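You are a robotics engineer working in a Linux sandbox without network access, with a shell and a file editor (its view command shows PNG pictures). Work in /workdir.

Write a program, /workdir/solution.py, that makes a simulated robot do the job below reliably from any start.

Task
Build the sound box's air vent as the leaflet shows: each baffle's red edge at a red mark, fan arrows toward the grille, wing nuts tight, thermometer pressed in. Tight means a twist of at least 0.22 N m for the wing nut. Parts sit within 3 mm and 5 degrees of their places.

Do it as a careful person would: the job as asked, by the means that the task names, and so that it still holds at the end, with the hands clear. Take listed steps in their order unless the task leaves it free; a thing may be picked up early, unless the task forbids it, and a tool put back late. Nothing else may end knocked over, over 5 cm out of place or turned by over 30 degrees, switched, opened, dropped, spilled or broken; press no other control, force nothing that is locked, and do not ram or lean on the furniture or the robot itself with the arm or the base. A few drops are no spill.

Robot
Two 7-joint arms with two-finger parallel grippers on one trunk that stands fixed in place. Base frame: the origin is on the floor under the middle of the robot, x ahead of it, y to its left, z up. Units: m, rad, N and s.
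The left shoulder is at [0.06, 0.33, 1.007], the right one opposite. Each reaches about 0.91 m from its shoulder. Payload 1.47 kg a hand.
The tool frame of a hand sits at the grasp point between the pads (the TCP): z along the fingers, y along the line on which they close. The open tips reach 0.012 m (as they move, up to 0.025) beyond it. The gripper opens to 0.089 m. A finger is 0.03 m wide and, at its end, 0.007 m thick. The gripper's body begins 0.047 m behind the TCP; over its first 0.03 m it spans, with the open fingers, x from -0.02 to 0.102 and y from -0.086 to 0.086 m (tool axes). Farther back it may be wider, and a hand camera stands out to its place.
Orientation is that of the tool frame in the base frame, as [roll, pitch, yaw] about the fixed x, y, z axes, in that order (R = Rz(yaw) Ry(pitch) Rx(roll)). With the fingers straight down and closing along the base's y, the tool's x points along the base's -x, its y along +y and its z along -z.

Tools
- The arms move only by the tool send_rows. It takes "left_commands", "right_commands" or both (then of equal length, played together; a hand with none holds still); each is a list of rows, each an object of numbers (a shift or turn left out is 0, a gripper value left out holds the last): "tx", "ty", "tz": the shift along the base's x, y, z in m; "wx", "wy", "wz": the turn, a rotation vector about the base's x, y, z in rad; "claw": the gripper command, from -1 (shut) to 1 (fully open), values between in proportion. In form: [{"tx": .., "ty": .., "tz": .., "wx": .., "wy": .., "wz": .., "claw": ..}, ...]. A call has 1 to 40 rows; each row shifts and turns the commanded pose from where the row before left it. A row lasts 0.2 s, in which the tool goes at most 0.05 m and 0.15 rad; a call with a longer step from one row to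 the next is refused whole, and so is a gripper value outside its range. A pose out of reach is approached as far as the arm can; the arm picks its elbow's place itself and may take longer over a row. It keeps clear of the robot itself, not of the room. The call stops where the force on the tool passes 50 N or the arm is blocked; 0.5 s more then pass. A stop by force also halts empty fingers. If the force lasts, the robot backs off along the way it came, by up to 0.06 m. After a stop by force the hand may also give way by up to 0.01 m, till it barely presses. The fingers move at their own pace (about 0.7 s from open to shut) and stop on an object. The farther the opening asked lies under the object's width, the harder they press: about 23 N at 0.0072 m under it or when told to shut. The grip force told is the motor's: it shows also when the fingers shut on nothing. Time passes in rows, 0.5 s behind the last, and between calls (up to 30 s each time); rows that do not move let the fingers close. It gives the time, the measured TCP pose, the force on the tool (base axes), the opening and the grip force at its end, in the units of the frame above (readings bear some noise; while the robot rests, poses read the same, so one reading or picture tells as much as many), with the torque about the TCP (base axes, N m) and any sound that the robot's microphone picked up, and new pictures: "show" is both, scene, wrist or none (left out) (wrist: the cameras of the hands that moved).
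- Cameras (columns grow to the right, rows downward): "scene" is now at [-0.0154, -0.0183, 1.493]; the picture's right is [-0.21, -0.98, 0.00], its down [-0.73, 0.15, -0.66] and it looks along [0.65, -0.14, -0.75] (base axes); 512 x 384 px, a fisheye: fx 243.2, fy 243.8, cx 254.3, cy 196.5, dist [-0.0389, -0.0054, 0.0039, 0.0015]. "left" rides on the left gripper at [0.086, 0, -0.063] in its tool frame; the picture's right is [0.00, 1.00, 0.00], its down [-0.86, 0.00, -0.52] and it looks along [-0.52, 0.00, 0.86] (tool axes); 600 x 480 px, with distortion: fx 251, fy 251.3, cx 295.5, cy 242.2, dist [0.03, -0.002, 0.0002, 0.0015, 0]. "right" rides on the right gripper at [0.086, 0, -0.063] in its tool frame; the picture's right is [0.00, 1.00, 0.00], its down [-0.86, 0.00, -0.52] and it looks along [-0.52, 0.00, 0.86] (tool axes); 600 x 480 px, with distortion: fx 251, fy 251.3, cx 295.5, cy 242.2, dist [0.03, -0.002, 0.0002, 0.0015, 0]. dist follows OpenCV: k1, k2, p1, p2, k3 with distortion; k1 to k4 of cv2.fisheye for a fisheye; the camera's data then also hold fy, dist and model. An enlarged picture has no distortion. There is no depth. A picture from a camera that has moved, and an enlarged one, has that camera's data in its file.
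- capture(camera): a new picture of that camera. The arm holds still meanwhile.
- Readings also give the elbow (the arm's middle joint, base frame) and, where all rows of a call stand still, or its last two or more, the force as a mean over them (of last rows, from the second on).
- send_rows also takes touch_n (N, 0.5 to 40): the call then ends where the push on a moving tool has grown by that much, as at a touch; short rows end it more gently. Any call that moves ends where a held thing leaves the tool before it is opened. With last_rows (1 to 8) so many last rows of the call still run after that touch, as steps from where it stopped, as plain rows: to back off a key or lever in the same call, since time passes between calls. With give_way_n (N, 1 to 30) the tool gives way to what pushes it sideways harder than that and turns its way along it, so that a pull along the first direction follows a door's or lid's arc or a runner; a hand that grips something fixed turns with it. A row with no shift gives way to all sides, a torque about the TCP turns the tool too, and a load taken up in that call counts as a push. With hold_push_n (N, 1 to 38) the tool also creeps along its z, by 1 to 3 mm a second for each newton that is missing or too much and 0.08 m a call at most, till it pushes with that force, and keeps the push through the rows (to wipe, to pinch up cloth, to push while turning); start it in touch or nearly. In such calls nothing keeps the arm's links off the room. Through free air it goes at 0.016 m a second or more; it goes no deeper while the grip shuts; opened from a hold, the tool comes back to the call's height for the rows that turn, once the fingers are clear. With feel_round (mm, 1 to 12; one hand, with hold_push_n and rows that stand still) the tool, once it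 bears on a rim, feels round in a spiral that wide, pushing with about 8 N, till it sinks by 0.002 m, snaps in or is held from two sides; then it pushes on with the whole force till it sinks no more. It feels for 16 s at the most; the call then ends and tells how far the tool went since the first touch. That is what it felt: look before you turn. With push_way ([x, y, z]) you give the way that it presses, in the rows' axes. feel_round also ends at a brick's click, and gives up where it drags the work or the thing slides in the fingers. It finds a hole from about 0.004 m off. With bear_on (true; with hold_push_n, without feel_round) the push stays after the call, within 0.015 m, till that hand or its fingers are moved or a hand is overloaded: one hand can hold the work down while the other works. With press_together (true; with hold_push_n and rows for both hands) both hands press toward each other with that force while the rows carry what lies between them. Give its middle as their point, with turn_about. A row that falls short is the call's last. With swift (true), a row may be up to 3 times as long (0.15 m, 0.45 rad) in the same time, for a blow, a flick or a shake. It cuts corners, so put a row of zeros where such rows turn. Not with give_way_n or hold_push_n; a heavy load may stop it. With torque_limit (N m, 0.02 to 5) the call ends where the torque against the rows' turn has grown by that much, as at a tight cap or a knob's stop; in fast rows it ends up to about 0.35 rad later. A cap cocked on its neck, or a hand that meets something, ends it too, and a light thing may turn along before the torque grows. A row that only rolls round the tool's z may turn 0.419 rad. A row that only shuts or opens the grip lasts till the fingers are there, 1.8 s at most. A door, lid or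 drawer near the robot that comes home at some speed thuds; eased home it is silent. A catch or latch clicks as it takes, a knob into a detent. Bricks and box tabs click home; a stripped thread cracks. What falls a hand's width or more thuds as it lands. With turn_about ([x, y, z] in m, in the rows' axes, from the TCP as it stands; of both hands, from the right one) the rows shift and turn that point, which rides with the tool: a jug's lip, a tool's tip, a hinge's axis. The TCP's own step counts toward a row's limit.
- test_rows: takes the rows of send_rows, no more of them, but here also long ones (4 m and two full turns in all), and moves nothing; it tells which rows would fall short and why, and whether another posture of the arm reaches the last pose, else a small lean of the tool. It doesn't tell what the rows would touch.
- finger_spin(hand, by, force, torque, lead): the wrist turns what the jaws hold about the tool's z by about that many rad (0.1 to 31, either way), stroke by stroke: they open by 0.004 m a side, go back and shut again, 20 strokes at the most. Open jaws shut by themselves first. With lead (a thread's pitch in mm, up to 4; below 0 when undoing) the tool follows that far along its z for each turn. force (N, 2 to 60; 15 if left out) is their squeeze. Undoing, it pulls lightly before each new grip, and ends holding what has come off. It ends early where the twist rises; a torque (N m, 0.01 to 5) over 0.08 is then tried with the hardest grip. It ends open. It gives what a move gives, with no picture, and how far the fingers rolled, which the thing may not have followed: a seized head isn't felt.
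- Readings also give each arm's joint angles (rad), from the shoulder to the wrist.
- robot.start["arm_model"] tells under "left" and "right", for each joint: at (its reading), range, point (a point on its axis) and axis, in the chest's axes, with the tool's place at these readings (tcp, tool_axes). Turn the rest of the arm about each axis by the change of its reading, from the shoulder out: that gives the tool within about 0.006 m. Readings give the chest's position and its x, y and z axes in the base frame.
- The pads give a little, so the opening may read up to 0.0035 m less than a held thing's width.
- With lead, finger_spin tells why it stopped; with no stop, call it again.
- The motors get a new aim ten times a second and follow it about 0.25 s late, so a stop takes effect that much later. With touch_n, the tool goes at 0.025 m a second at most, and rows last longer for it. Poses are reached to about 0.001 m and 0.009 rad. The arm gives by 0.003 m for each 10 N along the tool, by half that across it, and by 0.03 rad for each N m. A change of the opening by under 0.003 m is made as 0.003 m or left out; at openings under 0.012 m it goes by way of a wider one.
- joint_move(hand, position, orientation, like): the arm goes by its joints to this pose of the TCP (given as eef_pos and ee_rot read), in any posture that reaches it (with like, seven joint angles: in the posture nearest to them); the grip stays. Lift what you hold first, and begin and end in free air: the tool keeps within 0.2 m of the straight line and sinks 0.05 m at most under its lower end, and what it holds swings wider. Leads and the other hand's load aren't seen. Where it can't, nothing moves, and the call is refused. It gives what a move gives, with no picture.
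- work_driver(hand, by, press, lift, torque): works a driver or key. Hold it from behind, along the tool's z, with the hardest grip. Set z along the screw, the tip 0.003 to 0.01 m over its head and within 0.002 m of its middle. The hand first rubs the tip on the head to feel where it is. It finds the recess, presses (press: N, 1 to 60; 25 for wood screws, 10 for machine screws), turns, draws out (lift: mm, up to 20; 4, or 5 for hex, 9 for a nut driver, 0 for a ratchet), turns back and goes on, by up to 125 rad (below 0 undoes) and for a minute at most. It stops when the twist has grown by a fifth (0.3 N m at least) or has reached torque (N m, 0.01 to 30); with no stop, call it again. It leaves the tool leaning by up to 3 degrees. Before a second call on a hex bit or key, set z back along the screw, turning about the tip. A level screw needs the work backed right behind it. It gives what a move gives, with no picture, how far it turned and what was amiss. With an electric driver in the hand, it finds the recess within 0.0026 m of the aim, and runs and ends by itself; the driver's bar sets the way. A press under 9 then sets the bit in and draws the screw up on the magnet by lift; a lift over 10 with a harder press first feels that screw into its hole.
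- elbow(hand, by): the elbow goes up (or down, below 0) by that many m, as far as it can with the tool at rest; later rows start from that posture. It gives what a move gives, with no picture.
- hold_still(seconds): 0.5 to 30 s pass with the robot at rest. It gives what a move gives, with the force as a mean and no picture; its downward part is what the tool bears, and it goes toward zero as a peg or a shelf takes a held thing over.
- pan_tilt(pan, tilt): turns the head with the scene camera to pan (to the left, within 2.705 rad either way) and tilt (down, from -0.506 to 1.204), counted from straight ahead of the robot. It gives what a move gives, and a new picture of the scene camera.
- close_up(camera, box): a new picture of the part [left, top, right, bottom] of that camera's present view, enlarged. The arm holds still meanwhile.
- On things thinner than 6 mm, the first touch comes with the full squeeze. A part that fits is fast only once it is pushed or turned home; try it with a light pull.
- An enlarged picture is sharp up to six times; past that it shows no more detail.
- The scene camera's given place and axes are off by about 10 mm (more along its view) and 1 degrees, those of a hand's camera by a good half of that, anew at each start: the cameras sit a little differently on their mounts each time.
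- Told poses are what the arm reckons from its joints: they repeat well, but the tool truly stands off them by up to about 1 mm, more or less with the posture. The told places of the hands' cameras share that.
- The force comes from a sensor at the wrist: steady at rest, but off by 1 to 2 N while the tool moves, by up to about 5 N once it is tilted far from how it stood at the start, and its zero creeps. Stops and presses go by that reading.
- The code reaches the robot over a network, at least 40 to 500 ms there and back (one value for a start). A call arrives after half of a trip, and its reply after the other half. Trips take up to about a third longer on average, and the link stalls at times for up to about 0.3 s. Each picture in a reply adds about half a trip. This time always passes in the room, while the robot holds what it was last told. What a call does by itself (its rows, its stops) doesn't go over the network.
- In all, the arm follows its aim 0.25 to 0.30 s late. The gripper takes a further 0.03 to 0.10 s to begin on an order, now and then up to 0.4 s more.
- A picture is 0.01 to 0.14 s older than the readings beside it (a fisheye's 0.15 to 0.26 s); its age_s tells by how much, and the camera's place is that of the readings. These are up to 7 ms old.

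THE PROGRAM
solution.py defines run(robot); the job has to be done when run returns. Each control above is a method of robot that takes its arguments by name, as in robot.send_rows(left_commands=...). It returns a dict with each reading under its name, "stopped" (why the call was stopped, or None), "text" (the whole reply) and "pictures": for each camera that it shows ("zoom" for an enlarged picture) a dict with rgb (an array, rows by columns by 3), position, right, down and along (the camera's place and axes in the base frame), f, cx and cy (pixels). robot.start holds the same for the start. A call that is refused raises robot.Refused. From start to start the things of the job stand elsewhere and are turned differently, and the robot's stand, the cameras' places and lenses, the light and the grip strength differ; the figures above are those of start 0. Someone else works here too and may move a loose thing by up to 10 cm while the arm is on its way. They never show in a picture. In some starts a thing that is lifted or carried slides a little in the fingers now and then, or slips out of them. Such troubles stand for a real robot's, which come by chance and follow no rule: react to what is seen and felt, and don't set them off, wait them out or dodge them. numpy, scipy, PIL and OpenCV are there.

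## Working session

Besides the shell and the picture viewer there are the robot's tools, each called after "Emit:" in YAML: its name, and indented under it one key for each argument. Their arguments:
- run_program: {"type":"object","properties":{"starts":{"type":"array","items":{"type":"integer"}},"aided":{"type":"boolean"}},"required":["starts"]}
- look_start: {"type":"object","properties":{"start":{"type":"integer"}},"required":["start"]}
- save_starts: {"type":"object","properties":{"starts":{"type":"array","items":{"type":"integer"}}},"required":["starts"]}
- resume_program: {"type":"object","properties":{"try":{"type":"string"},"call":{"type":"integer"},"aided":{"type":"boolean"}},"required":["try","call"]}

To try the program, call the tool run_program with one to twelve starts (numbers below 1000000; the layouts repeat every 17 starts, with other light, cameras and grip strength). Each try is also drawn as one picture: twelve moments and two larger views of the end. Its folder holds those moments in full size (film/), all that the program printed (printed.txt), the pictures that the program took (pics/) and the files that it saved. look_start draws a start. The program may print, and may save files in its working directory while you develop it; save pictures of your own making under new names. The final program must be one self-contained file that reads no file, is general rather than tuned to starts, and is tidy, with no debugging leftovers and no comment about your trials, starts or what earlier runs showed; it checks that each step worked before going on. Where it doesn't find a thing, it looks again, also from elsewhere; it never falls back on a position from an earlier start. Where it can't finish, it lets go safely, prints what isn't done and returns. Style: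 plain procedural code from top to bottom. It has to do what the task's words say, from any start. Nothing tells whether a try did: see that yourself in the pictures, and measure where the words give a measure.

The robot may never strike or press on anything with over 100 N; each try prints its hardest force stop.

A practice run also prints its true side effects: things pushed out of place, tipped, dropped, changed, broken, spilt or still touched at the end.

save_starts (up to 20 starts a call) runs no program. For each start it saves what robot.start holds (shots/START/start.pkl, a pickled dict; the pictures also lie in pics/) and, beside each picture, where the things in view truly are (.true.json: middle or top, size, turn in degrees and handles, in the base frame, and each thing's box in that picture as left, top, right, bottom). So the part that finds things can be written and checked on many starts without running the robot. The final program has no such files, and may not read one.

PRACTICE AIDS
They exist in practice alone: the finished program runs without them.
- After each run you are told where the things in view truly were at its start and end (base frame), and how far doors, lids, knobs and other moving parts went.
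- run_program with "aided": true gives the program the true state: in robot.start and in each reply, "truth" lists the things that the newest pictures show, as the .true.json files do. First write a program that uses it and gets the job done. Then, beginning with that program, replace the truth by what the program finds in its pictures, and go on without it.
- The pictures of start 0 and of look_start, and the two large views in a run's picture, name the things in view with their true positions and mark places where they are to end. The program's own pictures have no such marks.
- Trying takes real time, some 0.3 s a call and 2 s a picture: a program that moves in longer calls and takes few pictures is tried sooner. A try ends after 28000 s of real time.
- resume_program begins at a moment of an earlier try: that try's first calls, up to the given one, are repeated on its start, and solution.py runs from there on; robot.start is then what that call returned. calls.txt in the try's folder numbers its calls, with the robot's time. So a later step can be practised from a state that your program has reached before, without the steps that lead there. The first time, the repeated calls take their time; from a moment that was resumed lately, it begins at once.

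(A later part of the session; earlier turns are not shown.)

```bash
cd /workdir; cat dev/p7_grasp.py dev/p8_handle.py
```

```text
# ---------------------------------------------------------------- choosing a grasp

APPROACH = 0.06
RETREAT = 0.04
LIFT = 0.03
SHALLOW = 2.0    # the drawback of a grasp with the very tips of the fingers
LEDGES = {       # what can be pinched on a plate that lies flat: its foot, the jaws' roll, its width, the room
    "baffle": ((3, -17, 25), 90.0, 45, 14), "filter": ((5, 0, 42.5), 0.0, 9, 14),
    "grille": ((2, 0, 42), 0.0, 10, 14), "fan": ((6, 0, 14.5), 0.0, 63, 14)}


def symmetries(name):
    """The turns after which a thing is as before."""
    flips = turn("y", [0.0, 180.0])
    return {"baffle": flips, "grille": flips, "filter": turn("x", np.arange(0, 360, 90)),
            "fan": turn("x", np.arange(0, 360, 90))}.get(kind(name), flips[:1])


def grasps_of(name):
    """The ways to hold a thing: tool poses in its frame, the width held, the jaws' room around it, and a drawback."""
    sides = pointing_down(np.array([90.0, -90.0]))
    if kind(name) in PLATES:
        thick, half = PLATES[kind(name)]
        places = ((-15, 0.0),) if kind(name) == "baffle" else ((0, 0.0), (-18, 0.4), (18, 0.4))
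        by_edge = [(combine(shift(0, y * MM, (half - depth) * MM), turn("x", np.arange(-60, 61, 5)), sides, shift(z=-6 * MM)),
                    thick * MM, 16 * MM, aside + shallow) for y, aside in places for depth, shallow in ((13, 0.0), (2, 0.4))]
        ledge, roll, width, room = LEDGES[kind(name)]
        by_face = np.concatenate([combine(shift(*np.multiply(ledge, [s, 1, 1]) * MM), turn("y", 90.0 * s), turn("z", roll),
                                          sides, shift(z=-fingertip(width * MM))) for s in (1, -1)])
        return by_edge + [(by_face, width * MM, room * MM, SHALLOW)]
    if name == "duct":
        return [(combine(shift(8 * MM, y * MM, 95 * MM), turn("z", 90.0), turn("x", np.arange(-20, 21, 10)), sides,
                         shift(z=-6 * MM)), 15 * MM, 20 * MM, 0.0) for y in (49.5, -49.5)]
    if name == "lid":
        tilts = np.arange(-30, 31, 5)
        low = shift(z=(11.5 + 15 * np.abs(np.sin(np.radians(tilts)))) * MM) @ turn("x", tilts)
        return [(combine(turn("z", 90.0), low, sides, shift(z=-25 * MM)), 18 * MM, 22 * MM, 0.0)]
    if kind(name) == "wing nut":
        tilts = np.arange(-40, 41, 10)
        low = shift(z=(12 + 6.5 * np.abs(np.tan(np.radians(tilts)))) * MM) @ turn("x", tilts)
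        return [(combine(turn("z", 90.0), low, sides, shift(z=-24.5 * MM)), 3 * MM, 17 * MM, 0.0)]
    rolls = turn("z", np.arange(0, 360, 10))
    across = combine(rolls, turn("x", np.arange(0, 141, 10)), sides, shift(z=-16 * MM))
    faces = combine(rolls, turn("x", -90.0), turn("z", 90.0), sides, shift(z=-36 * MM))
    stem = combine(shift(z=-34 * MM), rolls, turn("x", np.arange(60, 131, 10)), sides, shift(z=-20 * MM))
    return [(across, 42 * MM, 12 * MM, 0.0), (faces, 12 * MM, 14 * MM, 0.5), (stem, 3.5 * MM, 14 * MM, 1.0)]


def waypoints(at, back, lift):
    return [at, at @ shift(z=-back), shift(z=lift) @ at]


def grasp_cost(hand, name, T, grasps, width, back, lift):
    """How awkward each grasp is with the thing at T; endless where the hand does not reach or has no room."""
    at = T @ grasps
    stretch = np.max([stretch_needed(hand, poses) for poses in waypoints(at, back, lift)], 0)
    cost = (2.0 * (1 + at[:, 2, 2]) + 3.0 * (at[:, 2, 2] > -0.3) + 0.5 * np.maximum(-at[:, 2, 0], 0)
            + 12.0 * np.maximum(stretch - 0.58, 0) + np.where((stretch < STRETCH - 0.008) & (at[:, 2, 2] < 0.05), 0, np.inf))
    fine = np.isfinite(cost)
    if fine.any():
        points, radii = hand_balls(width)
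        body = radii > 0.01
        radii = radii + 4 * MM * body
        gap = np.min([clearance(carry(poses, points), radii, [name]) for poses in waypoints(at[fine], back, lift)], 0)
        gap = np.minimum(gap, gap_to(name, T, carry(at[fine], points[body]), radii[body] - 4 * MM))
        cost[fine] += np.where(gap > 1.5 * MM, 60.0 * np.maximum(6 * MM - gap, 0), np.inf)
    return cost


def grasp_options(name, place, base, seats, lift, upright=False):
    """The ways to take a thing from T to one of the seats on a base, the likeliest first."""
    options = []
    for hand, T, (grasps, width, room, drawback) in itertools.product(HANDS, place @ symmetries(name), grasps_of(name)):
        grasps = grasps[grasps[:, 2, 2] < -0.999] if upright else grasps
        first = drawback + grasp_cost(hand, name, T, grasps, width + room, APPROACH, LIFT)
        grasps, first = grasps[np.isfinite(first)], first[np.isfinite(first)]
        for seat in seats if len(grasps) else ():
            cost = first + grasp_cost(hand, name, pose_of(base) @ seat, grasps, width + 10 * MM, RETREAT, lift)
            options += [{"cost": c, "name": name, "from": T, "hand": hand, "grasp": grasp, "width": width, "room": room,
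                         "shallow": drawback == SHALLOW, "base": base, "seat": seat, "lift": lift}
                        for c, grasp in zip(cost, grasps) if np.isfinite(c)]
    return sorted(options, key=lambda plan: plan["cost"])


def best_option(options):
    """The option for which the arm has the easiest postures at both ends, or None."""
    best = None
    for plan in options[:80]:
        if best and plan["cost"] + 0.3 > best["cost"]:
            break
        ends = [posture_for(plan["hand"], waypoints(T @ plan["grasp"], back, lift)) for T, back, lift in
                ((plan["from"], APPROACH, LIFT), (pose_of(plan["base"]) @ plan["seat"], RETREAT, plan["lift"]))]
        if all(ends) and (not best or plan["cost"] + ends[0][1] + ends[1][1] < best["cost"]):
            best = dict(plan, cost=plan["cost"] + ends[0][1] + ends[1][1])
    return best


def resting_places(name):
    """Where a thing can be put down to take it anew: on what, and its poses there."""
    for rack in ("rack 1", "rack 2"):
        if kind(name) in ("baffle", "grille") and rack in PLACE:
            local = inverse(PLACE[rack]) @ PLACE[name]
            if abs(local[0, 3]) < 0.1 and abs(local[1, 3]) < 0.02:
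                return rack, combine(shift(local[0, 3], 0, 51 * MM), turn("z", [0.0, 180.0]))
    stance = shift(z=TABLE - shape(name)["hull"][:, 2].min())
    if name == "thermometer":
        stance = shift(z=TABLE + 21.7 * MM) @ turn("x", 81.0) @ turn("z", np.arange(0, 360, 30))
    spots = np.array(list(itertools.product(np.arange(0.3, 0.7, 0.02), np.arange(-0.4, 0.41, 0.04), [TABLE + 0.01])))
    room = np.minimum(clearance(spots[:, None], 0.06, [name, "table"]), inside_table(spots) - 0.06)
    spot = spots[np.argmax(room - 0.15 * np.linalg.norm(spots[:, :2] - [0.42, 0], axis=1))]
    return None, combine(shift(*spot[:2]), turn("z", np.arange(0, 360, 30)), stance)


def pose_of(base):
    return PLACE[base] if base else np.eye(4)


def choose_route(names, seats, lift, upright):
    """A plan for one of the things: straight to a seat in the duct or, failing that, to a resting place."""
    found = [name for name in names if name in PLACE and name not in BUILT]
    if not found:
        raise Trouble("no loose %s is to be seen" % kind(names[0]))
    plans = [best_option(grasp_options(name, PLACE[name], "duct", seats, lift, upright)) for name in found]
    for name in found if not any(plans) else ():
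        base, rests = resting_places(name)
        options = grasp_options(name, PLACE[name], base, rests, LIFT)
        while options and sum(bool(plan) for plan in plans) < 4:
            seat = options[0]["seat"]
            plan = best_option([option for option in options if np.array_equal(option["seat"], seat)])
            options = [option for option in options if not np.array_equal(option["seat"], seat)]
            onward = plan and best_option(grasp_options(name, pose_of(base) @ seat, "duct", seats, lift, upright))
            plans.append(onward and dict(plan, cost=plan["cost"] + onward["cost"]))
    if not any(plans):
        raise Trouble("no hand can bring the %s to its place" % kind(names[0]))
    return min(filter(None, plans), key=lambda plan: plan["cost"])


# ---------------------------------------------------------------- picking up and putting down

def go_near(hand, poses, higher=0.0):
    """Takes the hand through free air to the first of some poses, in a posture that suits the others too."""
    found = posture_for(hand, poses, joints(hand))
    if not found:
        raise Trouble("the %s hand does not reach" % hand)
    travel(hand, drawn_back(hand, found[0], higher))


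def holds(hand, width):
    return -4.5 * MM < opening(hand) - width < 2.5 * MM and opening(hand) > 1.5 * MM


def take_hold(plan):
    """Looks at a thing from close by and grips it. Tells whether it stood as the plan has it."""
    name, hand, grasp = plan["name"], plan["hand"], plan["grasp"]
    at, before, lifted = waypoints(PLACE[name] @ grasp, APPROACH, LIFT)
    park(OTHER[hand])
    jaws(hand, plan["width"] + plan["room"])
    go_near(hand, [before, at, lifted])
    if not follow(name, close_view(hand, around(name, 0.015))):
        raise Trouble("the %s is not where it was" % kind(name))
    if apart(at, PLACE[name] @ grasp) > 0.012:
        return False
    plan["from"], at = PLACE[name], PLACE[name] @ grasp
    if not (glide(hand, at @ shift(z=-0.045), touch_n=6) and glide(hand, at, 0.004, touch_n=4)):
        glide(hand, before)
        raise Trouble("the fingers met something on their way to the %s" % kind(name))
    send(hand, [{"claw": -1.0}, STILL])
    if not holds(hand, plan["width"]):
        jaws(hand, plan["width"] + plan["room"])
        glide(hand, before)
        raise Trouble("the fingers did not close on the %s" % kind(name))
    off = (inverse(tool(hand)) @ at)[:3, 3]
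    HELD[hand], NOW["plan"] = (name, shift(off[0], 0, off[2]) @ inverse(grasp)), plan
    return True


def check_hold(plan):
    if not holds(plan["hand"], plan["width"]):
        raise Trouble("the %s slipped out of the fingers" % kind(plan["name"]))


def let_go(plan):
    hand = plan["hand"]
    HELD.pop(hand)
    jaws(hand, plan["width"] + 10 * MM)
    glide(hand, AIM[hand] @ shift(z=-RETREAT), 0.01)


def hand_pose(plan, height=0.0):
    """The tool's pose with which the held thing is at a height above its seat."""
    return shift(z=height) @ pose_of(plan["base"]) @ plan["seat"] @ inverse(HELD[plan["hand"]][1])


def lift_clear(plan):
    """Lifts the held thing straight up till it has room, as far as the arm reaches."""
    hand = plan["hand"]
    if not glide(hand, shift(z=LIFT) @ AIM[hand], 0.005, touch_n=12):
        check_hold(plan)
        raise Trouble("the %s does not come free" % kind(plan["name"]))
    rises = np.arange(0.0, 0.13, 0.01)
    poses = shift(z=rises) @ AIM[hand]
    gap = clearance(carry(poses @ HELD[hand][1], shape(plan["name"])["hull"]), 0.0)
    worth = np.minimum(gap, 0.04) - 0.05 * rises - (stretch_needed(hand, poses) > STRETCH - 0.01)
    glide(hand, poses[np.argmax(worth)], 0.015)
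    check_hold(plan)


def bring(plan):
    """Takes the held thing above its seat, with height to spare in case it has slid in the fingers."""
    lift_clear(plan)
    at, behind_it, above = waypoints(hand_pose(plan), RETREAT, plan["lift"])
    go_near(plan["hand"], [above, at, behind_it], 0.025)
    check_hold(plan)


def sight_base(plan):
    if plan["base"] and plan["name"] != "lid" and not follow(plan["base"], close_view(plan["hand"], square(hand_pose(plan)[:3, 3], 0.3))):
        raise Trouble("the %s is not where it was" % kind(plan["base"]))


def sight_load(plan):
    """Measures how the held thing sits in the fingers."""
    name, hand = plan["name"], plan["hand"]
    views = [close_view(hand, around(name, 0.025))]
    for camera in (OTHER[hand], "scene") if plan["base"] else ():
        view = close_view(camera, np.r_[around(name, 0.03), around(plan["base"], 0.0)])
        if anchor(view, plan["base"]):
            views.append(view)
    T, share = fit(name, PLACE[name], views, play((2, 0.3, 2), (0.4, 2, 0.4), tool(hand)))
    if share < 0.85:
        slid, more = fit_widely(name, shift(z=-6 * MM) @ T, views, play((8, 0.3, 10), (0.4, 8, 0.4), tool(hand)), 10)
        T = slid if more > share + 0.08 else T
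    HELD[hand] = name, inverse(tool(hand)) @ T


def lower(plan):
    """Lowers the held thing till it bears. Gives the height above its seat at which it does."""
    hand = plan["hand"]
    if glide(hand, hand_pose(plan, plan["lift"] - 2 * MM), 0.004, touch_n=5):
        glide(hand, hand_pose(plan, -3 * MM), 0.003, touch_n=5)
    check_hold(plan)
    return tool(hand)[2, 3] - hand_pose(plan)[2, 3]


def put_down(plan):
    for _ in range(4):
        sight_base(plan)
        sight_load(plan)
        if lower(plan) < 3 * MM:
            return let_go(plan)
        glide(plan["hand"], hand_pose(plan, plan["lift"] + 0.01), 0.01)
    raise Trouble("the %s does not go down into its place" % kind(plan["name"]))


def empty_hands():
    """Puts what a hand still holds back where it came from."""
    for hand in list(HELD):
        plan = dict(NOW["plan"], base=None, seat=NOW["plan"]["from"], lift=LIFT)
        try:
            check_hold(plan)
            if not plan.get("fast") and apart(tool(hand), hand_pose(plan)) > 0.01:
                bring(plan)
                sight_load(plan)
                lower(plan)
        except Trouble:
            pass
        let_go(plan)


def fetch(names, seats, lift, upright=False):
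    """Brings one of the things above a seat in the duct. Gives the plan by which it is held."""
    for _ in range(6):
        plan = choose_route(names, seats, lift, upright)
        if take_hold(plan):
            bring(plan)
            if plan["base"] == "duct":
                return plan
            put_down(plan)
    raise Trouble("the %s could not be taken the right way" % kind(names[0]))
```

```bash
cd /workdir; cat dev/p9_job.py dev/x_log.py dev/x_resume.py; cat tools/res.sh tools/ed.py tools/fake.py tools/show.py
```

```text
# ---------------------------------------------------------------- the job

def confirm(name, hand, seat):
    """Checks that a part that was let go sits in its seat, and counts it as built in."""
    PLACE[name] = PLACE["duct"] @ seat
    seen = follow(name, close_view(hand, around(name, 0.015)))
    if not seen or apart(PLACE[name], PLACE["duct"] @ seat, 0.0) > 3.5 * MM:
        raise Trouble("the %s does not sit in its place" % kind(name))
    BUILT[name] = seat


def stud_stretch(poses):
    """How far an upright hand has to stretch for the farther stud, with the duct at each of the poses."""
    return np.max([np.min([stretch_needed(hand, poses @ shift(x * MM, 0, 0.187) @ pointing_down(0.0)) for hand in HANDS], 0)
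                   for x in STUDS], 0)


def draw_duct_near():
    """Slides the duct a little toward the robot, if a stud is too far off for turning a nut on it."""
    if stud_stretch(PLACE["duct"]) < 0.624:
        return
    steps = np.array(list(itertools.product(np.arange(-0.14, 0.001, 0.005), np.arange(-0.06, 0.061, 0.01), [0], [0], [0],
                                            np.radians(np.arange(-16, 17, 2)))))
    steps = steps[stud_stretch(nudge(PLACE["duct"], steps)) < 0.615]
    steps = steps[np.argsort(np.linalg.norm(steps * [1, 1, 1, 0, 0, 0.2], axis=1))]
    hull, skip = shape("duct")["hull"], ["duct", "table"] + list(BUILT)
    for step in steps[:400]:
        gap = clearance(carry(nudge(PLACE["duct"], np.linspace(0 * step, step, 6)), hull), 0.0, skip)
        plan = gap.min() >= min(gap[0] - MM, 8 * MM) and best_option(
            grasp_options("duct", PLACE["duct"], None, [nudge(PLACE["duct"], step)], 0.0))
        if plan and take_hold(plan):
            plan["fast"] = True
            glide(plan["hand"], hand_pose(plan), 0.003)
            let_go(plan)
            if not follow("duct", close_view("scene", around("duct", 0.02))) or stud_stretch(PLACE["duct"]) > 0.624:
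                raise Trouble("the duct did not come along")
            return
    raise Trouble("there is no room to draw the duct within reach")


def put_in_plate(names, x, yaws):
    half = PLATES[kind(names[0])][1]
    plan = fetch(names, shift(x * MM, 0, (9 + half) * MM) @ turn("z", yaws), 0.105)
    put_down(plan)
    confirm(plan["name"], plan["hand"], plan["seat"])


def put_on_lid():
    plan = fetch(["lid"], shift(z=[0.105]), 0.03)
    put_down(plan)
    confirm("lid", plan["hand"], plan["seat"])
    SHAPES["duct"] = shape("closed duct")
    for name in BUILT:
        del PLACE[name]


def wrist_angle(hand):
    return joints(hand)[6] * joint_signs(hand)[6]


def roll(hand, angle, sink=0.0, **options):
    """Turns the upright hand clockwise, as seen from above."""
    return send(hand, rows_for(np.array([0, 0, -sink, 0, 0, -angle]), sweep=0.4) + [STILL], **options)


def sight_stud(plan):
    """Where a stud's top is, by two pictures half a turn of the wrist apart."""
    hand = plan["hand"]
    glide(hand, hand_pose(plan, plan["lift"]))
    roll(hand, np.pi / 2 - wrist_angle(hand))
    sight_base(plan)
    stud = PLACE["duct"] @ plan["seat"]
    views = [close_view(hand, around("stud", 0.01, stud))]
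    roll(hand, -np.pi)
    views.append(close_view(hand, around("stud", 0.01, stud)))
    return fit("stud", stud, views, play(1.0, 0))[0]


def caught(hand):
    """Whether the held nut stays on its stud under a light pull."""
    height = tool(hand)[2, 3]
    if not send(hand, [{"tz": 0.5 * MM}] * 8 + [STILL], touch_n=2):
        send(hand, [{"tz": 1.2 * MM}, STILL, STILL])
    return tool(hand)[2, 3] < height + 0.25 * MM


def find_thread(plan):
    """Sets the held nut on its stud, in wider and wider rings round where that was seen."""
    hand, stud = plan["hand"], sight_stud(plan)
    at = shift(*(stud - AIM[hand] @ HELD[hand][1])[:3, 3]) @ AIM[hand]
    for radius, count in ((0.0, 1), (1.1, 4), (2.2, 8), (3.6, 12)):
        for angle in spread(0, 2 * np.pi, 2 * np.pi / count):
            spot = at @ shift(radius * MM * np.cos(angle), radius * MM * np.sin(angle))
            if glide(hand, shift(z=4 * MM) @ spot, 0.003, touch_n=4) and glide(hand, shift(z=-6 * MM) @ spot, 0.001, touch_n=3):
                raise Trouble("the wing nut went past its stud")
            check_hold(plan)
            at[2, 3] = tool(hand)[2, 3]
            if caught(hand):
                return
    raise Trouble("the wing nut does not find its stud")


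def pull_tight(hand):
    """Turns on slowly. Tells whether the twist has grown well past what counts as tight."""
    for _ in range(16):
        send(hand, [{"wz": -0.03}] * 2 + [STILL] * 2)
        if NOW[hand + "_wrist_torque"][2] > 0.35:
            return True
    return False


def run_down(plan):
    """Turns a nut down its stud by half turns of the wrist till it is tight."""
    hand, seated = plan["hand"], TABLE + 0.114 + plan["grasp"][2, 3]
    height, plan["fast"] = tool(hand)[2, 3], True
    for _ in range(24):
        if wrist_angle(hand) > 1.0:
            height = np.clip(height - 0.35 * MM, seated + 1.5 * MM, seated + 7 * MM)
            jaws(hand, 0.048)
            roll(hand, -np.pi, tool(hand)[2, 3] - height)
            jaws(hand, 0.0)
            check_hold(plan)
        if not roll(hand, np.pi / 2 - wrist_angle(hand), 0.4 * MM, torque_limit=0.12) and pull_tight(hand):
            return
    raise Trouble("the wing nut does not get tight")


def is_at(name, seat):
    return name in PLACE and apart(PLACE[name], PLACE["duct"] @ seat, 0.0) < 8 * MM


def screw_on_nut(x):
    top = shift(x * MM, 0, 0.12)
    for name in NUTS:
        if is_at(name, top):
            plan = best_option(grasp_options(name, PLACE[name], None, [PLACE[name]], 0.0, True))
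            if not plan or not take_hold(plan):
                raise Trouble("the wing nut on the stud could not be gripped")
            break
    else:
        plan = fetch(NUTS, top @ turn("z", np.arange(0, 360, 30)), 0.03, True)
        find_thread(plan)
        send(plan["hand"], [{"tz": -1.5 * MM}])
    run_down(plan)
    seat = shift(x * MM, 0, 0.114) @ turn("z", heading((inverse(PLACE["duct"]) @ tool(plan["hand"]))[:, 0]))
    let_go(plan)
    confirm(plan["name"], plan["hand"], seat)


def reach_for_dial(dial):
    """Takes a hand with shut fingers above the dial. Gives the hand and its pose on the dial."""
    leans = np.array([0, 5, -5, 10, -10, 15, -15])
    tips = combine(shift(z=6 * MM), turn("z", np.arange(0, 360, 30)), turn("x", leans), pointing_down(0.0), shift(z=-fingertip(0.0)))
    options = [(cost, hand, dial @ tip) for hand in HANDS
               for cost, tip in zip(grasp_cost(hand, "thermometer", dial, tips, 0.0, 0.0, LIFT), tips) if np.isfinite(cost)]
    for _, hand, at in sorted(options, key=lambda option: option[0]):
        found = posture_for(hand, [shift(z=LIFT) @ at, at])
        if found and found[1] < 1.5:
            park(OTHER[hand])
            jaws(hand, 0.0)
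            go_near(hand, [shift(z=LIFT) @ at, at])
            return hand, at
    raise Trouble("no hand reaches the thermometer's dial")


def press_in_thermometer():
    seat = shift(THERMOMETER_HOLE * MM, 0, 0.126)
    if not is_at("thermometer", seat):
        put_down(fetch(["thermometer"], shift(z=7 * MM) @ seat @ turn("z", np.arange(0, 360, 30)), 0.065))
    PLACE["thermometer"] = PLACE["duct"] @ seat
    hand, at = reach_for_dial(PLACE["thermometer"])
    glide(hand, shift(z=-3 * MM) @ at, 0.002, touch_n=3)
    pressed = abs(tool(hand)[2, 3] - at[2, 3] - 3 * MM) < 5.5 * MM
    if pressed:
        send(hand, [STILL] * 30, hold_push_n=30, push_way=[0, 0, -1])
        pressed = ("snap" in str(NOW.get("heard")) or force(hand)[2] > 25) and tool(hand)[2, 3] < at[2, 3] + 2.5 * MM
    glide(hand, shift(z=LIFT) @ at)
    jaws(hand, 0.089)
    if not pressed:
        raise Trouble("the thermometer did not go home")
    confirm("thermometer", hand, seat)


STEPS = ([("the duct is out of reach", draw_duct_near, ())]
         + [("the %s is not in its slot" % name, put_in_plate, ([name], x, [0.0] if name == "fan" else [0.0, 180.0]))
          for name, x in SLOTS.items()]
         + [("a baffle is not in its slot", put_in_plate, (BAFFLES, x, [90.0 - 90.0 * wall])) for x, wall in RED_MARKS]
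         + [("the lid is not on", put_on_lid, ())]
         + [("a wing nut is not tight", screw_on_nut, (x,)) for x in STUDS]
         + [("the thermometer is not pressed in", press_in_thermometer, ())])


def persist(step, arguments, tries=6):
    """Does a step; after trouble it frees the hands, looks at everything anew and tries again."""
    for attempt in range(tries):
        try:
            if attempt or not PLACE:
                empty_hands()
                if not NOW.get("calibrated"):
                    calibrate()
                survey()
            step(*arguments)
            return True
        except (Trouble, NOW["robot"].Refused) as trouble:
            print("Trouble:", trouble)
    return False


def stand_back():
    empty_hands()
    for hand in HANDS:
        try:
            park(hand)
        except Trouble as trouble:
            print("Trouble:", trouble)


def run(robot):
    NOW.update(robot.start, robot=robot)
    LENS.update(robot.start["pictures"])
    MOUNT["scene"] = np.eye(4)
    for hand in HANDS:
        AIM[hand], MOUNT[hand] = tool(hand), inverse(tool(hand)) @ told_pose(LENS[hand])
    left = list(STEPS)
    while left and persist(*left[0][1:]):
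        left.pop(0)
    stand_back()
    print("Not done: " + "; ".join(text for text, _, _ in left) if left else "The air vent is built.")


import warnings;warnings.filterwarnings('ignore','Gimbal')
import resource,pickle,os,sys,time as _time,copy as _copy,traceback
sys.path.insert(0,'/workdir/tools')
import lay as _lay
_LOGF=[];_TRUE={}
def log(*a):
    if not _LOGF: _LOGF.append(open('log.txt','a'))
    print('[%s %.0f]'%(NOW.get('_n'),NOW.get('time',0)),*a,file=_LOGF[0],flush=True)
def fmt(T): return '(%.1f %.1f %.1f | %.1f %.1f %.1f)'%(*(T[:3,3]*1e3),*Rotation.from_matrix(T[:3,:3]).as_euler('xyz',degrees=True))
def fst(e): return '(%.1f %.1f %.1f | %.1f %.1f %.1f)'%(*(e[:3]*1e3),*np.degrees(e[3:]))
_NAMES={'duct':'plywood duct','lid':'duct lid','baffle':'baffle board','filter':'dust filter','grille':'green grille','fan':'fan','wing nut':'wing nut','thermometer':'dial thermometer','nut holder':'wing nut holder'}
_MID={'duct':.06,'lid':.0165,'wing nut':.0095,'thermometer':-.033,'nut holder':.03}
def terr(name,T):
    c=carry(T,np.array([[0,0,_MID.get(kind(name),0)]]))[0]
    L=[t for t in NOW.get('truth') or [] if t['name']==_NAMES.get(kind(name))]
    if not L: return ''
    t=min(L,key=lambda t:np.linalg.norm(c-t['centre']))
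    return 'ERR(%.1f %.1f %.1f yaw %.0f tilt %.0f/%s)'%(*((c-t['centre'])*1e3),(heading(T[:,0])-t['yaw']+90)%180-90,np.degrees(np.arccos(np.clip(T[2,2],-1,1))),t['tilt'])
_STATE=('AIM','LENS','MOUNT','PLACE','BUILT','HELD','DOUBT','TABLE_COLOUR','TABLE_RIM')
def _state(skip=()): return dict({k:_copy.deepcopy(globals()[k]) for k in _STATE if k not in skip},now={k:v for k,v in NOW.items() if k not in('robot','pictures')},closed='lid' in BUILT and 'lid' not in PLACE)
def _keep(v):
    os.makedirs('views',exist_ok=True);v['n']=NOW['_n'];v['k']=NOW['_k']
    pickle.dump(dict(_state(('LENS',)),view=dict({k:x for k,x in v.items() if k!='rgb'},png=cv2.imencode('.png',v['rgb'])[1] if v['rgb'].shape[1]>1000 else None)),open('views/%03d.pkl'%NOW['_n'],'wb'));return v
_call=call
def call(control,**a):
    NOW['_n']=NOW.get('_n',0)+1
    NOW['_k']=NOW.get('_k',0)+(control=='close_up')
    try: r=_call(control,**a)
    except Exception as e: log('REFUSED',control,e);raise
    h=a.get('hand') or ('left' if 'left_commands' in a else 'right' if 'right_commands' in a else None) or NOW.get('_h','right');NOW['_h']=h
    if control!='close_up':
        log('  .',control[:5],h[0],{k:v for k,v in a.items() if k not in('left_commands','right_commands','hand','position','orientation','like','seconds')} or '',fmt(tool(h)),'F',force(h).tolist(),'M',NOW[h+'_wrist_torque'],'w %.1f'%(opening(h)*1e3),'g',NOW[h+'_grasp_force'],'STOP '+str(r['stopped']).replace('; the commanded pose is now the measured one','') if r['stopped'] else '',r.get('heard') or '')
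    return r
def _wrap(name,after):
    f=globals()[name]
    def g(*a,**k):
        t=_time.time();pre=_copy.copy(PLACE);r=f(*a,**k);after(r,pre,_time.time()-t,*a,**k);return r
    globals()[name]=g
def _who(): return [f.name for f in traceback.extract_stack() if f.name not in('g','<lambda>','_who','_fit')][-1]
def _fit(r,pre,t,name,T,views,steps):
    w=_who()
    if w not in('search','match'): log('fit',w,name,[(v['camera'][0],v.get('n')) for v in views],'share %.2f'%r[1],'d',fst(between(T,r[0])),terr(name,r[0]))
_wrap('fit',_fit);_wrap('match',lambda r,pre,t,name,T,views,*a:_fit(r,pre,t,name,T,views,0))
_wrap('close_view',lambda r,*a:_keep(r));_wrap('head_view',lambda r,*a:_keep(r))
_wrap('follow',lambda r,pre,t,name,view,*a:r or log('FOLLOW',name,False))
_wrap('search',lambda r,pre,t,name,views,*a,**k:log('SEARCH',name,[v.get('n') for v in views],['%.2f'%m for _,m in r[:3]],fmt(r[0][0]),terr(name,r[0][0]),'%.1fs'%t))
_wrap('choose_route',lambda p,pre,t,*a:log('PLAN',p['name'],p['hand'],'to',p['base'],'cost %.1f'%p['cost'],'grasp',fmt(p['grasp']),'%.1fs'%t))
_wrap('fit_mount',lambda r,pre,t,hand,views,p:log('MOUNT',hand,r,fst(between(inverse(views[0]['carrier'])@told_pose(views[0]),MOUNT[hand])),fmt(PLACE['duct']),terr('duct',PLACE['duct'])))
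_wrap('lower',lambda r,pre,t,plan:log('LOWER',plan['name'],'%.1f'%(r*1e3)))
def _tinit(self,*a): Exception.__init__(self,*a);log('TROUBLE',*a);pickle.dump(dict(_state(('LENS',)),loc={k:v for k,v in sys._getframe(1).f_locals.items() if k not in('view','views')}),open('trouble_%d.pkl'%NOW.get('_n',0),'wb'))
Trouble.__init__=_tinit
def _step(k,f):
    def g(*a):
        log('STEP',k,f.__name__,a,'real %.0f cpu %.0f MB %d'%(_time.time()-_T0,_time.process_time(),resource.getrusage(0).ru_maxrss/1024));pickle.dump(_state(),open('step%d_%d.pkl'%(k,NOW.get('_n',0)),'wb'));return f(*a)
    return g
_T0=_time.time()
STEPS=[(t,_step(k,f),a) for k,(t,f,a) in enumerate(STEPS)]

def _load(robot,f):
    S=pickle.load(open(f,'rb'));NOW.update(S.pop('now'));NOW.update(robot.start,robot=robot,_k=0)
    if S.pop('closed'): SHAPES['duct']=shape('closed duct')
    for k,x in S.items(): (globals()[k].update if isinstance(x,dict) else globals()[k].extend)(x)
#!/bin/bash
# res.sh RUN STEP [LAST]
cd /workdir; F=$(ls runs/$1/step$2_*.pkl | head -1); echo $F
cat > /tmp/xr.py <<EOT
def run(robot):
    _load(robot,'/workdir/$F')
    NOW["calibrated"]=True
    for t,f,a in STEPS[$2:$3]:
        if not persist(f,a): break
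    stand_back()
EOT
tools/mk.sh dev/x_log.py dev/x_resume.py /tmp/xr.py
def sub(f,*pairs):
    s=open('/workdir/dev/'+f).read()
    for a,b in zip(pairs[::2],pairs[1::2]):
        assert s.count(a)==1,(f,a,s.count(a)); s=s.replace(a,b)
    open('/workdir/dev/'+f,'w').write(s)
def fn(f,name,new):
    """replace one top-level function"""
    s=open('/workdir/dev/'+f).read();a=s.index('def '+name+'(');b=s.find('\n\n\n',a);b=len(s) if b<0 else b+3
    open('/workdir/dev/'+f,'w').write(s[:a]+(new.strip('\n')+'\n\n\n' if new else '')+s[b:])
"""fake.py LAYOUTS: plays the job on a kinematic stand-in with perfect sight; reports planning troubles. JIT=seed moves things a bit."""
import sys,time,os;sys.path.insert(0,'tools')
from lay import *
G=load_all(globals())
class Fake:
    class Refused(Exception): pass
    def __init__(s):
        s.q={'left':np.array([0.677,-0.323,-0.265,2.133,-0.087,1.323,-2.695]),'right':np.array([1.098,-0.559,-0.431,2.129,-0.223,1.529,-2.407])}
        s.T={h:forward(h,s.q[h])[0][0] for h in HANDS};s.w={h:.0888 for h in HANDS};s.t=0;s.notes=[]
    def r(s):
        s.t+=2;d={'stopped':None,'time':s.t,'heard':'snap'}
        for h in HANDS: d.update({h+'_eef_pos':s.T[h][:3,3],h+'_ee_rot':Rotation.from_matrix(s.T[h][:3,:3]).as_euler('xyz'),h+'_joint angles':s.q[h],h+'_grip_width':s.w[h],h+'_contact_force':[0,0,0],h+'_wrist_torque':[0,0,1]})
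        return d
    def hold_still(s,seconds): return s.r()
    def joint_move(s,hand,position,orientation,like):
        s.q[hand]=np.array(like);s.T[hand]=forward(hand,s.q[hand])[0][0];return s.r()
    def send_rows(s,left_commands=None,right_commands=None,**o):
        h='left' if left_commands else 'right'
        for row in left_commands or right_commands:
            st=[row.get(k,0.) for k in ROW]
            if 'claw' in row: s.w[h]=(row['claw']+1)*.0444 or s.width
            if np.any(st):
                s.T[h]=nudge(s.T[h],st);Q=postures(h,s.T[h])
                if not len(Q): s.notes.append('OUT');continue
                d=np.abs(Q-s.q[h]).max(1)
                if d.min()>.6: s.notes.append('JUMP')
                s.q[h]=Q[np.argmin(np.sum((Q-s.q[h])**2,1))]
        if o.get('touch_n')==3: s.T[h][2,3]+=.003
        return s.r()
def wrap(n,f): o=G[n];G[n]=lambda *a,**k:f(o,*a,**k)
def route(o,*a):
    p=o(*a);R.width=p['width'];tl=lambda a:np.degrees(np.arccos(min(1,-a[2,2])))
    R.notes.append('%s%.0f/%.0f(%.1f)'%(p['hand'][0],tl(p['from']@p['grasp']),tl(pose_of(p['base'])@p['seat']@p['grasp']),p['cost']));return p
def trav(o,*a):
    F.clear();o(*a)
    if F and (max(F)<1 or len(F)>16): R.notes.append('way%.1f@%d'%(max(F),np.argmax(F)))
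F=[];wrap('freedom',lambda o,*a:F.append(o(*a)) or F[-1]);wrap('travel',trav);wrap('choose_route',route)
for n in ('close_view','sight_load','sight_base','find_thread','tighten','run_down','check_plates'): G[n]=lambda *a,**k:None
G['follow']=lambda *a,**k:True
def nut(x):
    p=fetch([n for n in NUTS if n not in BUILT],shift(x*MM,0,.12)@turn('z',np.arange(0,360,30)),.03,True);h=p['hand']
    glide(h,hand_pose(p,p['lift']));roll(h,np.pi/2-wrist_angle(h));roll(h,-np.pi);glide(h,shift(z=hand_pose(p)[2,3]-AIM[h][2,3])@AIM[h]);roll(h,np.pi);let_go(p);BUILT[p['name']]=inverse(PLACE['duct'])@PLACE[p['name']]
G['lower']=(lambda o:lambda p:o(p)*0)(G['lower'])
for s in map(int,sys.argv[1:]):
    for d in (PLACE,BUILT,HELD,NOW): d.clear()
    SHAPES.pop('duct',None);PLACE.update(places(G,truths(s)));D=PLACE['duct'];t=time.time();R=Fake();R.width=.015;NOW.update(R.r(),robot=R)
    for n,T in pickle.load(open('tools/seen.pkl','rb')).get(s,{}).items():
        if n in('thermometer','nut holder'): PLACE[n]=T
    if s==13: PLACE['wing nut 2']=shift(0,.11)@PLACE['wing nut 2']
    for h in HANDS: AIM[h]=tool(h)
    x,y=D[:2,3];TABLE_RIM[:]=[[x-.29,y-.65,TABLE],[x-.29,y+.65,TABLE],[x+.4,y+.65,TABLE],[x+.4,y-.65,TABLE]];out=[]
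    for h in HANDS: park(h)
    for k,(text,f,a) in enumerate(STEPS):
        R.notes=[]
        try: (nut if f.__name__ in('screw_on_nut','start_nut') else (lambda *a:0) if f.__name__ in('tighten_nut','check_plates','press_thermometer') else f)(*a)
        except (Trouble,KeyError) as e:
            R.notes.append('FAIL '+str(e));HELD.clear()
        if R.notes: out.append('%d:'%k+' '.join(dict.fromkeys(R.notes)))
    print(s,' | '.join(out),'%.0fs'%(time.time()-t),flush=True)
"""show.py cols size run:n[:thing,thing] ... -> pics/m.png (things as known before that picture)"""
import sys;sys.path.insert(0,'tools')
from lay import *
G=load_all(globals());ims=[];run=None
for a in sys.argv[3:]:
    p=a.split(':')
    if 'start' in p[0]: run=p.pop(0)
    v=load_view(G,run,int(p[0]));th=[(n,T) for n,T in PLACE.items() if len(p)>1 and (p[1]=='all' or any(n.startswith(k) for k in p[1].split(',')))]
    ims.append(label(overlay(G,v,th,int(sys.argv[2])),f'{run} {p[0]} {v["camera"]}'))
grid(ims,int(sys.argv[1]))
```

```bash
cd /workdir; cat tools/lay.py; ls runs | tr '\n' ' '; ls runs/017_start2; tail -5 runs/017_start2/calls.txt; df -h /workdir | tail -1; du -sh runs; free -m; nproc
```

```text
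import json,pickle,glob,numpy as np
def load_src(*files):
    G={}
    exec(compile(''.join(open('/workdir/dev/'+f).read() for f in files),'sol','exec'),G)
    return G
def truths(s):
    T={}
    def add(t):
        for k in T:
            if k[0]==t['name'] and np.linalg.norm(np.subtract(k[1],t['centre']))<0.01: return
        T[(t['name'],tuple(t['centre']))]=t
    for c in ['scene','right','left']:
        for t in json.load(open(f'/workdir/shots/{s}/pics/000_{c}.true.json'))['things']: add(t)
    return list(T.values())
def places(G,tr):
    shift,turn,TABLE=G['shift'],G['turn'],G['TABLE'];P={}
    def get(n): return [t for t in tr if t['name']==n]
    for d in get('plywood duct'): P['duct']=shift(*d['centre'][:2],TABLE)@turn('z',d['yaw']+180)
    for d in get('duct lid'): P['lid']=shift(*d['centre'][:2],d['foot_top_z'][0])@turn('z',d['yaw']+180)
    for i,d in enumerate(sorted(get('baffle board'),key=lambda t:t['centre'][1])): P['baffle %d'%(i+1)]=shift(*d['centre'])@turn('z',d['yaw'])
    for n,m in (('dust filter','filter'),('green grille','grille'),('fan','fan')):
        for d in get(n): P[m]=shift(*d['centre'])@turn('z',d['yaw']+180)
    for n,m in (('baffle holder','rack 1'),('fan holder','rack 2'),('wing nut holder','nut holder')):
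        for d in get(n): P[m]=shift(*d['centre'][:2],TABLE)@turn('z',d['yaw'])
    if 'rack 2' not in P and 'grille' in P: P['rack 2']=P['grille']@turn('z',180)@shift(.005,0,-.051)
    for i,d in enumerate(sorted(get('wing nut'),key=lambda t:-t['centre'][1])): P['wing nut %d'%(i+1)]=shift(*d['centre'][:2],d['foot_top_z'][0])@turn('z',d['yaw'])
    if 'nut holder' not in P and 'wing nut 1' in P: P['nut holder']=P['wing nut 1']@turn('z',-90)@shift(.06,0,-.06)
    if 'nut holder' in P:
        for i,x in enumerate((-.06,-.005)): P.setdefault('wing nut %d'%(i+1),P['nut holder']@shift(x,0,.06)@turn('z',90))
    for d in get('dial thermometer'):
        P['thermometer']=shift(*d['centre'])@turn('z',d['yaw'])@turn('x',d['tilt'])@shift(z=.033)
    for d in get('leaflet'): P['leaflet']=shift(*d['centre'])@turn('z',d['yaw']%180-180)@turn('x',63.)
    if 'leaflet' not in P and 'duct' in P: P['leaflet']=shift(P['duct'][0,3]+.23,P['duct'][1,3]+.05,.863)@turn('z',-90)@turn('x',63.)
    return P
import cv2
def overlay(G,view,things,size=None,crop=None):
    im=view['rgb'][:,:,::-1].copy();K=2;im=cv2.resize(im,None,fx=K,fy=K,interpolation=cv2.INTER_CUBIC);allu=[]
    for n,T in things:
        p,nr,at,w,sg=G['matches'](n,T,view,1.2)
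        if not len(p): continue
        u=G['project'](view,G['carry'](T,p));hit=(w>.25)&(abs(at-(u*nr).sum(1))<2*sg);allu.append(u)
        for a,h in zip((u+.5)*K-.5,hit): cv2.circle(im,tuple(int(x) for x in a*16),28,(0,255,0) if h else (255,0,255),-1,cv2.LINE_AA,4)
    if crop and allu:
        u=np.concatenate(allu[:1])*K;c=(u.min(0)+u.max(0))/2;r=int(np.ptp(u,axis=0).max()/2*crop)+10
        im=cv2.getRectSubPix(im,(int(2.5*r),2*r),tuple(float(x) for x in c))
    return cv2.resize(im,(size,size*4//5),interpolation=cv2.INTER_AREA) if size else im
def grid(ims,cols,out='pics/m.png'):
    ims=ims+[ims[0]*0]*(-len(ims)%cols)
    cv2.imwrite(out,np.vstack([np.hstack(ims[i:i+cols]) for i in range(0,len(ims),cols)]))
def load_cal(G,s):
    L=pickle.load(open(f'/workdir/runs/007_start{s}/cal.pkl','rb'));G['MOUNT'].update(L['mount']);G['PLACE'].clear();G['PLACE'].update(L['place']);return L['views']
def load_all(g):
    G=load_src(*[f.split('/')[-1] for f in sorted(glob.glob('/workdir/dev/p*.py'))]);g.update({k:v for k,v in G.items() if not k.startswith('__')});return G
def load_state(G,f):
    S=pickle.load(open(glob.glob(f if f[0]=='/' else '/workdir/runs/'+f)[0],'rb'));v=S.pop('view',None) or S.pop('loc',None)
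    G['NOW'].update(S.pop('now'));G['SHAPES'].pop('duct',None)
    if S.pop('closed'): G['SHAPES']['duct']=G['shape']('closed duct')
    for k,x in S.items():
        G[k].clear();(G[k].update if isinstance(x,dict) else G[k].extend)(x)
    return v
def load_view(G,run,n):
    d=glob.glob(f'/workdir/runs/{run}')[0];v=load_state(G,f'{d}/views/{n:03d}.pkl')
    if v['png'] is None:
        k=v.get('k') or sum('close_up' in l for l in open(d+'/calls.txt').readlines()[:n])
        F=sorted(glob.glob(d+'/pics/*_zoom.png'),key=lambda f:int(f.split('/')[-1].split('_')[0]))
        last=pickle.load(open(max(glob.glob(d+'/views/*'),key=lambda f:int(f.split('/')[-1][:-4])),'rb'))['view'].get('k',len(F))
        v['rgb']=cv2.imread(F[k-1+len(F)-last])[:,:,::-1].copy()
    else: v['rgb']=cv2.imdecode(v['png'],1)
    return v
def label(im,t):
    cv2.putText(im,t,(3,14),0,.5,(0,255,255),1,cv2.LINE_AA);return im
002_start1 003_start1 004_start1 005_start1 006_start22 006_start24 007_start17 007_start19 007_start20 007_start21 007_start23 007_start25 007_start26 007_start28 007_start29 007_start30 007_start31 007_start33 008_start1 009_start1 010_start1 011_start1 012_start1 013_start1 014_start0 014_start2 014_start3 014_start4 014_start6 014_start7 015_start6 016_start0 016_start11 016_start12 016_start13 016_start14 016_start15 016_start16 016_start2 016_start3 016_start5 016_start8 016_start9 017_start2 calls.txt
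end.pkl
film
film.png
log.txt
pics
printed.txt
solution.py
views
203 367.5 s send_rows
204 369.0 s send_rows
205 371.7 s send_rows
206 372.7 s send_rows
207 374.2 s send_rows
/dev/vda        252G  3.4G   78G   5% /
2.0G	runs
               total        used        free      shared  buff/cache   available
Mem:            3984         282        3798          13          55        3702
Swap:              0           0           0
2
```

View /workdir/start0/pics/000_scene.png

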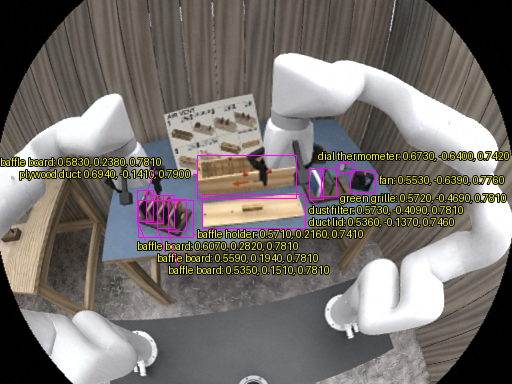

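View /workdir/runs/017_start2/film.png

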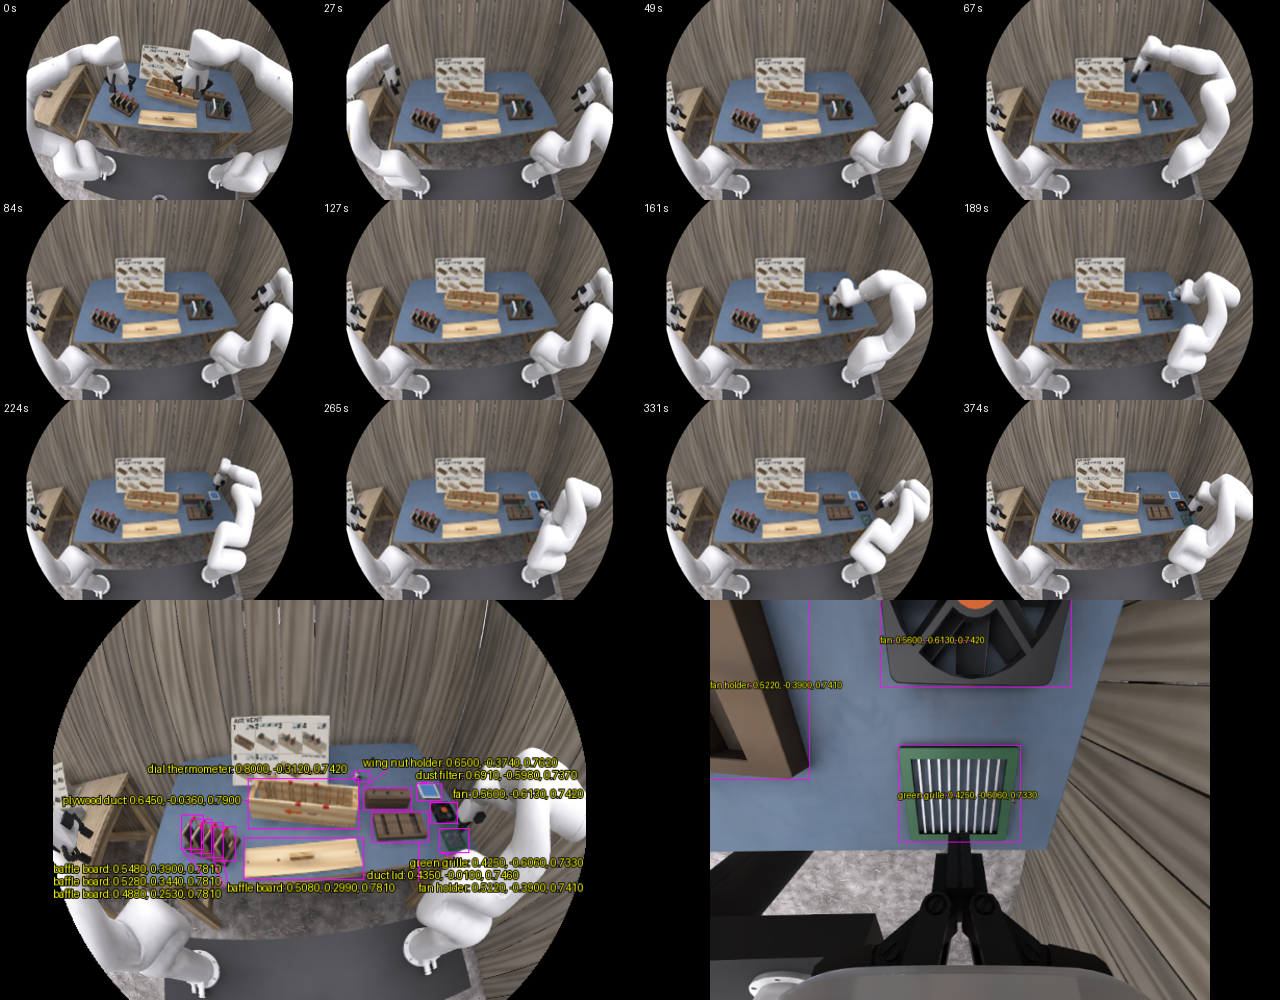

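```bash
cd /workdir; cat dev/x5.py; cat runs/017_start2/printed.txt | head -40; diff dev/p8_handle.py dev_016/p8_handle.py; diff dev/p9_job.py dev_016/p9_job.py
```

```text
def go(h,*poses):
    travel(h,posture_for(h,list(poses),joints(h))[0])
def noise(h):
    e=[between(AIM[h],tool(h))]
    for k in range(6): glide(h,shift(z=.01*(-1)**k)@AIM[h]);e.append(between(AIM[h],tool(h)))
    log('NOISE first',np.round(e[0]*1e3,1),'mean',np.round(np.mean(e[1:],0)*1e3,1),'sd',np.round(np.std(e[1:],0)*1e3,1))
def run(robot):
    NOW.update(robot.start,robot=robot)
    h='right';NOW['_v']=1
    for k in HANDS: AIM[k]=tool(k)
    r=call('capture',camera=h);robot.start['pictures']=r['pictures']
    MOUNT[h]=inverse(tool(h))@told_pose(r['pictures'][h])
    D=PLACE['duct']=shift(.5828,-.094,TABLE)@turn('z',93.)
    for lim in (.25,.3,.3):
        send(h,[dict(wz=-.02)]*30,torque_limit=lim);rest()
    for k in range(12):
        send(h,[dict(wz=-.02)]*3+[STILL]*2)
    jaws(h,.03);glide(h,shift(z=.06)@AIM[h])
    Th=shift(.525,-.541,.742)@turn('z',26.)@turn('x',73.)@shift(z=.033)
    g=turn('x',-40.)@pointing_down(90.)@shift(z=-.016)
    go(h,Th@g@shift(z=-.06),Th@g);noise(h);jaws(h,.065);hand_view(h,around('thermometer',.02,Th));glide(h,Th@g);jaws(h,0);hand_view(h,around('thermometer',.02,Th))
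    glide(h,shift(z=.12)@AIM[h])
    S=D@shift(.08,0,.124)@turn('z',-50.)
    HELD[h]=('thermometer',inverse(g))
    go(h,shift(z=.075)@S@g,S@g);noise(h);hand_view(h,around('thermometer',.02,tool(h)@inverse(g)))
    glide(h,shift(z=.012)@S@g,touch_n=3);hand_view(h,around('thermometer',.02,tool(h)@inverse(g)))
    for k in range(8):
        send(h,[dict(tz=-.0012),STILL,STILL])
    hand_view(h,around('thermometer',.02,S))
    jaws(h,.06);glide(h,AIM[h]@shift(z=-.05));hand_view(h,around('thermometer',.02,S));log([t for t in NOW['truth'] if 'therm' in t['name']]);del HELD[h]
    jaws(h,0);P=shift(*S[:3,3])@shift(z=.006+.024)@pointing_down(0.)
    go(h,shift(z=.03)@P,P);noise(h)
    glide(h,P,touch_n=3)
    for k in range(16):
        send(h,[dict(tz=-.0012),STILL,STILL])
        if force(h)[2]>30: break
    glide(h,shift(z=.06)@P);hand_view(h,around('thermometer',.02,S));log([t for t in NOW['truth'] if 'therm' in t['name']])
filter 0.6299545178189874 (689.5 -597.1 737.0 | 138.5 90.0 -137.7) ERR(-0.5 -0.1 -0.0 yaw 52 tilt 90/90)
  y 45 depth -0.6 [ 0.  -0.3  0.7]
  y 0 depth 1.4 [-0.1 -0.2  0.8]
  y 25 depth 1.3 [ 0.  -0.2  0.2]
  y 30 depth 1.3 [-0.4 -0.1  0.6]
  y -30 depth 1.7 [ 0.2 -0.2  0.6]
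fan 0.874579668045044 (560.2 -613.3 743.1 | 4.2 90.0 93.7) ERR(0.2 -0.3 1.1 yaw 51 tilt 90/90)
  y 45 depth -0.6 [ 0.  -0.3  0.3]
  y 0 depth -0.6 [-0.1  0.   0.6]
  y 25 depth 5.8 [ 0.1 -0.4  0.4]
  y 30 depth 5.7 [-0.3 -0.3  0.5]
  y -30 depth 5.9 [ 0.1 -0.3  0.4]
grille 1.0 (425.2 -605.5 733.8 | -87.2 90.0 92.8) ERR(0.2 0.5 0.8 yaw 5 tilt 90/90)
  y 45 depth -0.4 [ 0.1 -0.1  0.1]
  y 0 depth 1.5 [ 0.1 -0.2  0.4]
  y 25 depth 1.8 [ 0.2 -0.3  0.4]
  y 30 depth 1.5 [ 0.2 -0.1  0.3]
  y -30 depth 1.6 [ 0.  -0.3  0.4]
```

```bash
cd /workdir; ls runs/017_start2/views | tr '\n' ' '; grep -n "fan" runs/017_start2/log.txt | cut -c1-200 | tail -12
```

```text
071.pkl 088.pkl 091.pkl 117.pkl 134.pkl 138.pkl 166.pkl 183.pkl 187.pkl 53:[117 230] fit follow fan [('r', 117)] share 0.95 d (-2.4 0.6 0.0 | -0.0 -0.0 0.8) ERR(-0.9 0.1 -0.9 yaw -0 tilt 0/0)
54:[117 230] fit follow fan [('r', 117)] share 0.95 d (-0.0 -0.0 0.0 | 0.0 -0.0 -0.0) ERR(-1.0 0.1 -0.9 yaw -0 tilt 0/0)
55:[117 230] FOLLOW fan True colour 0.84
72:[134 257] SEARCH fan ['0.87', '0.87', '0.87'] (560.2 -613.3 743.1 | 4.2 90.0 93.7) ERR(0.2 -0.3 1.1 yaw 51 tilt 90/90) 1.0s
```

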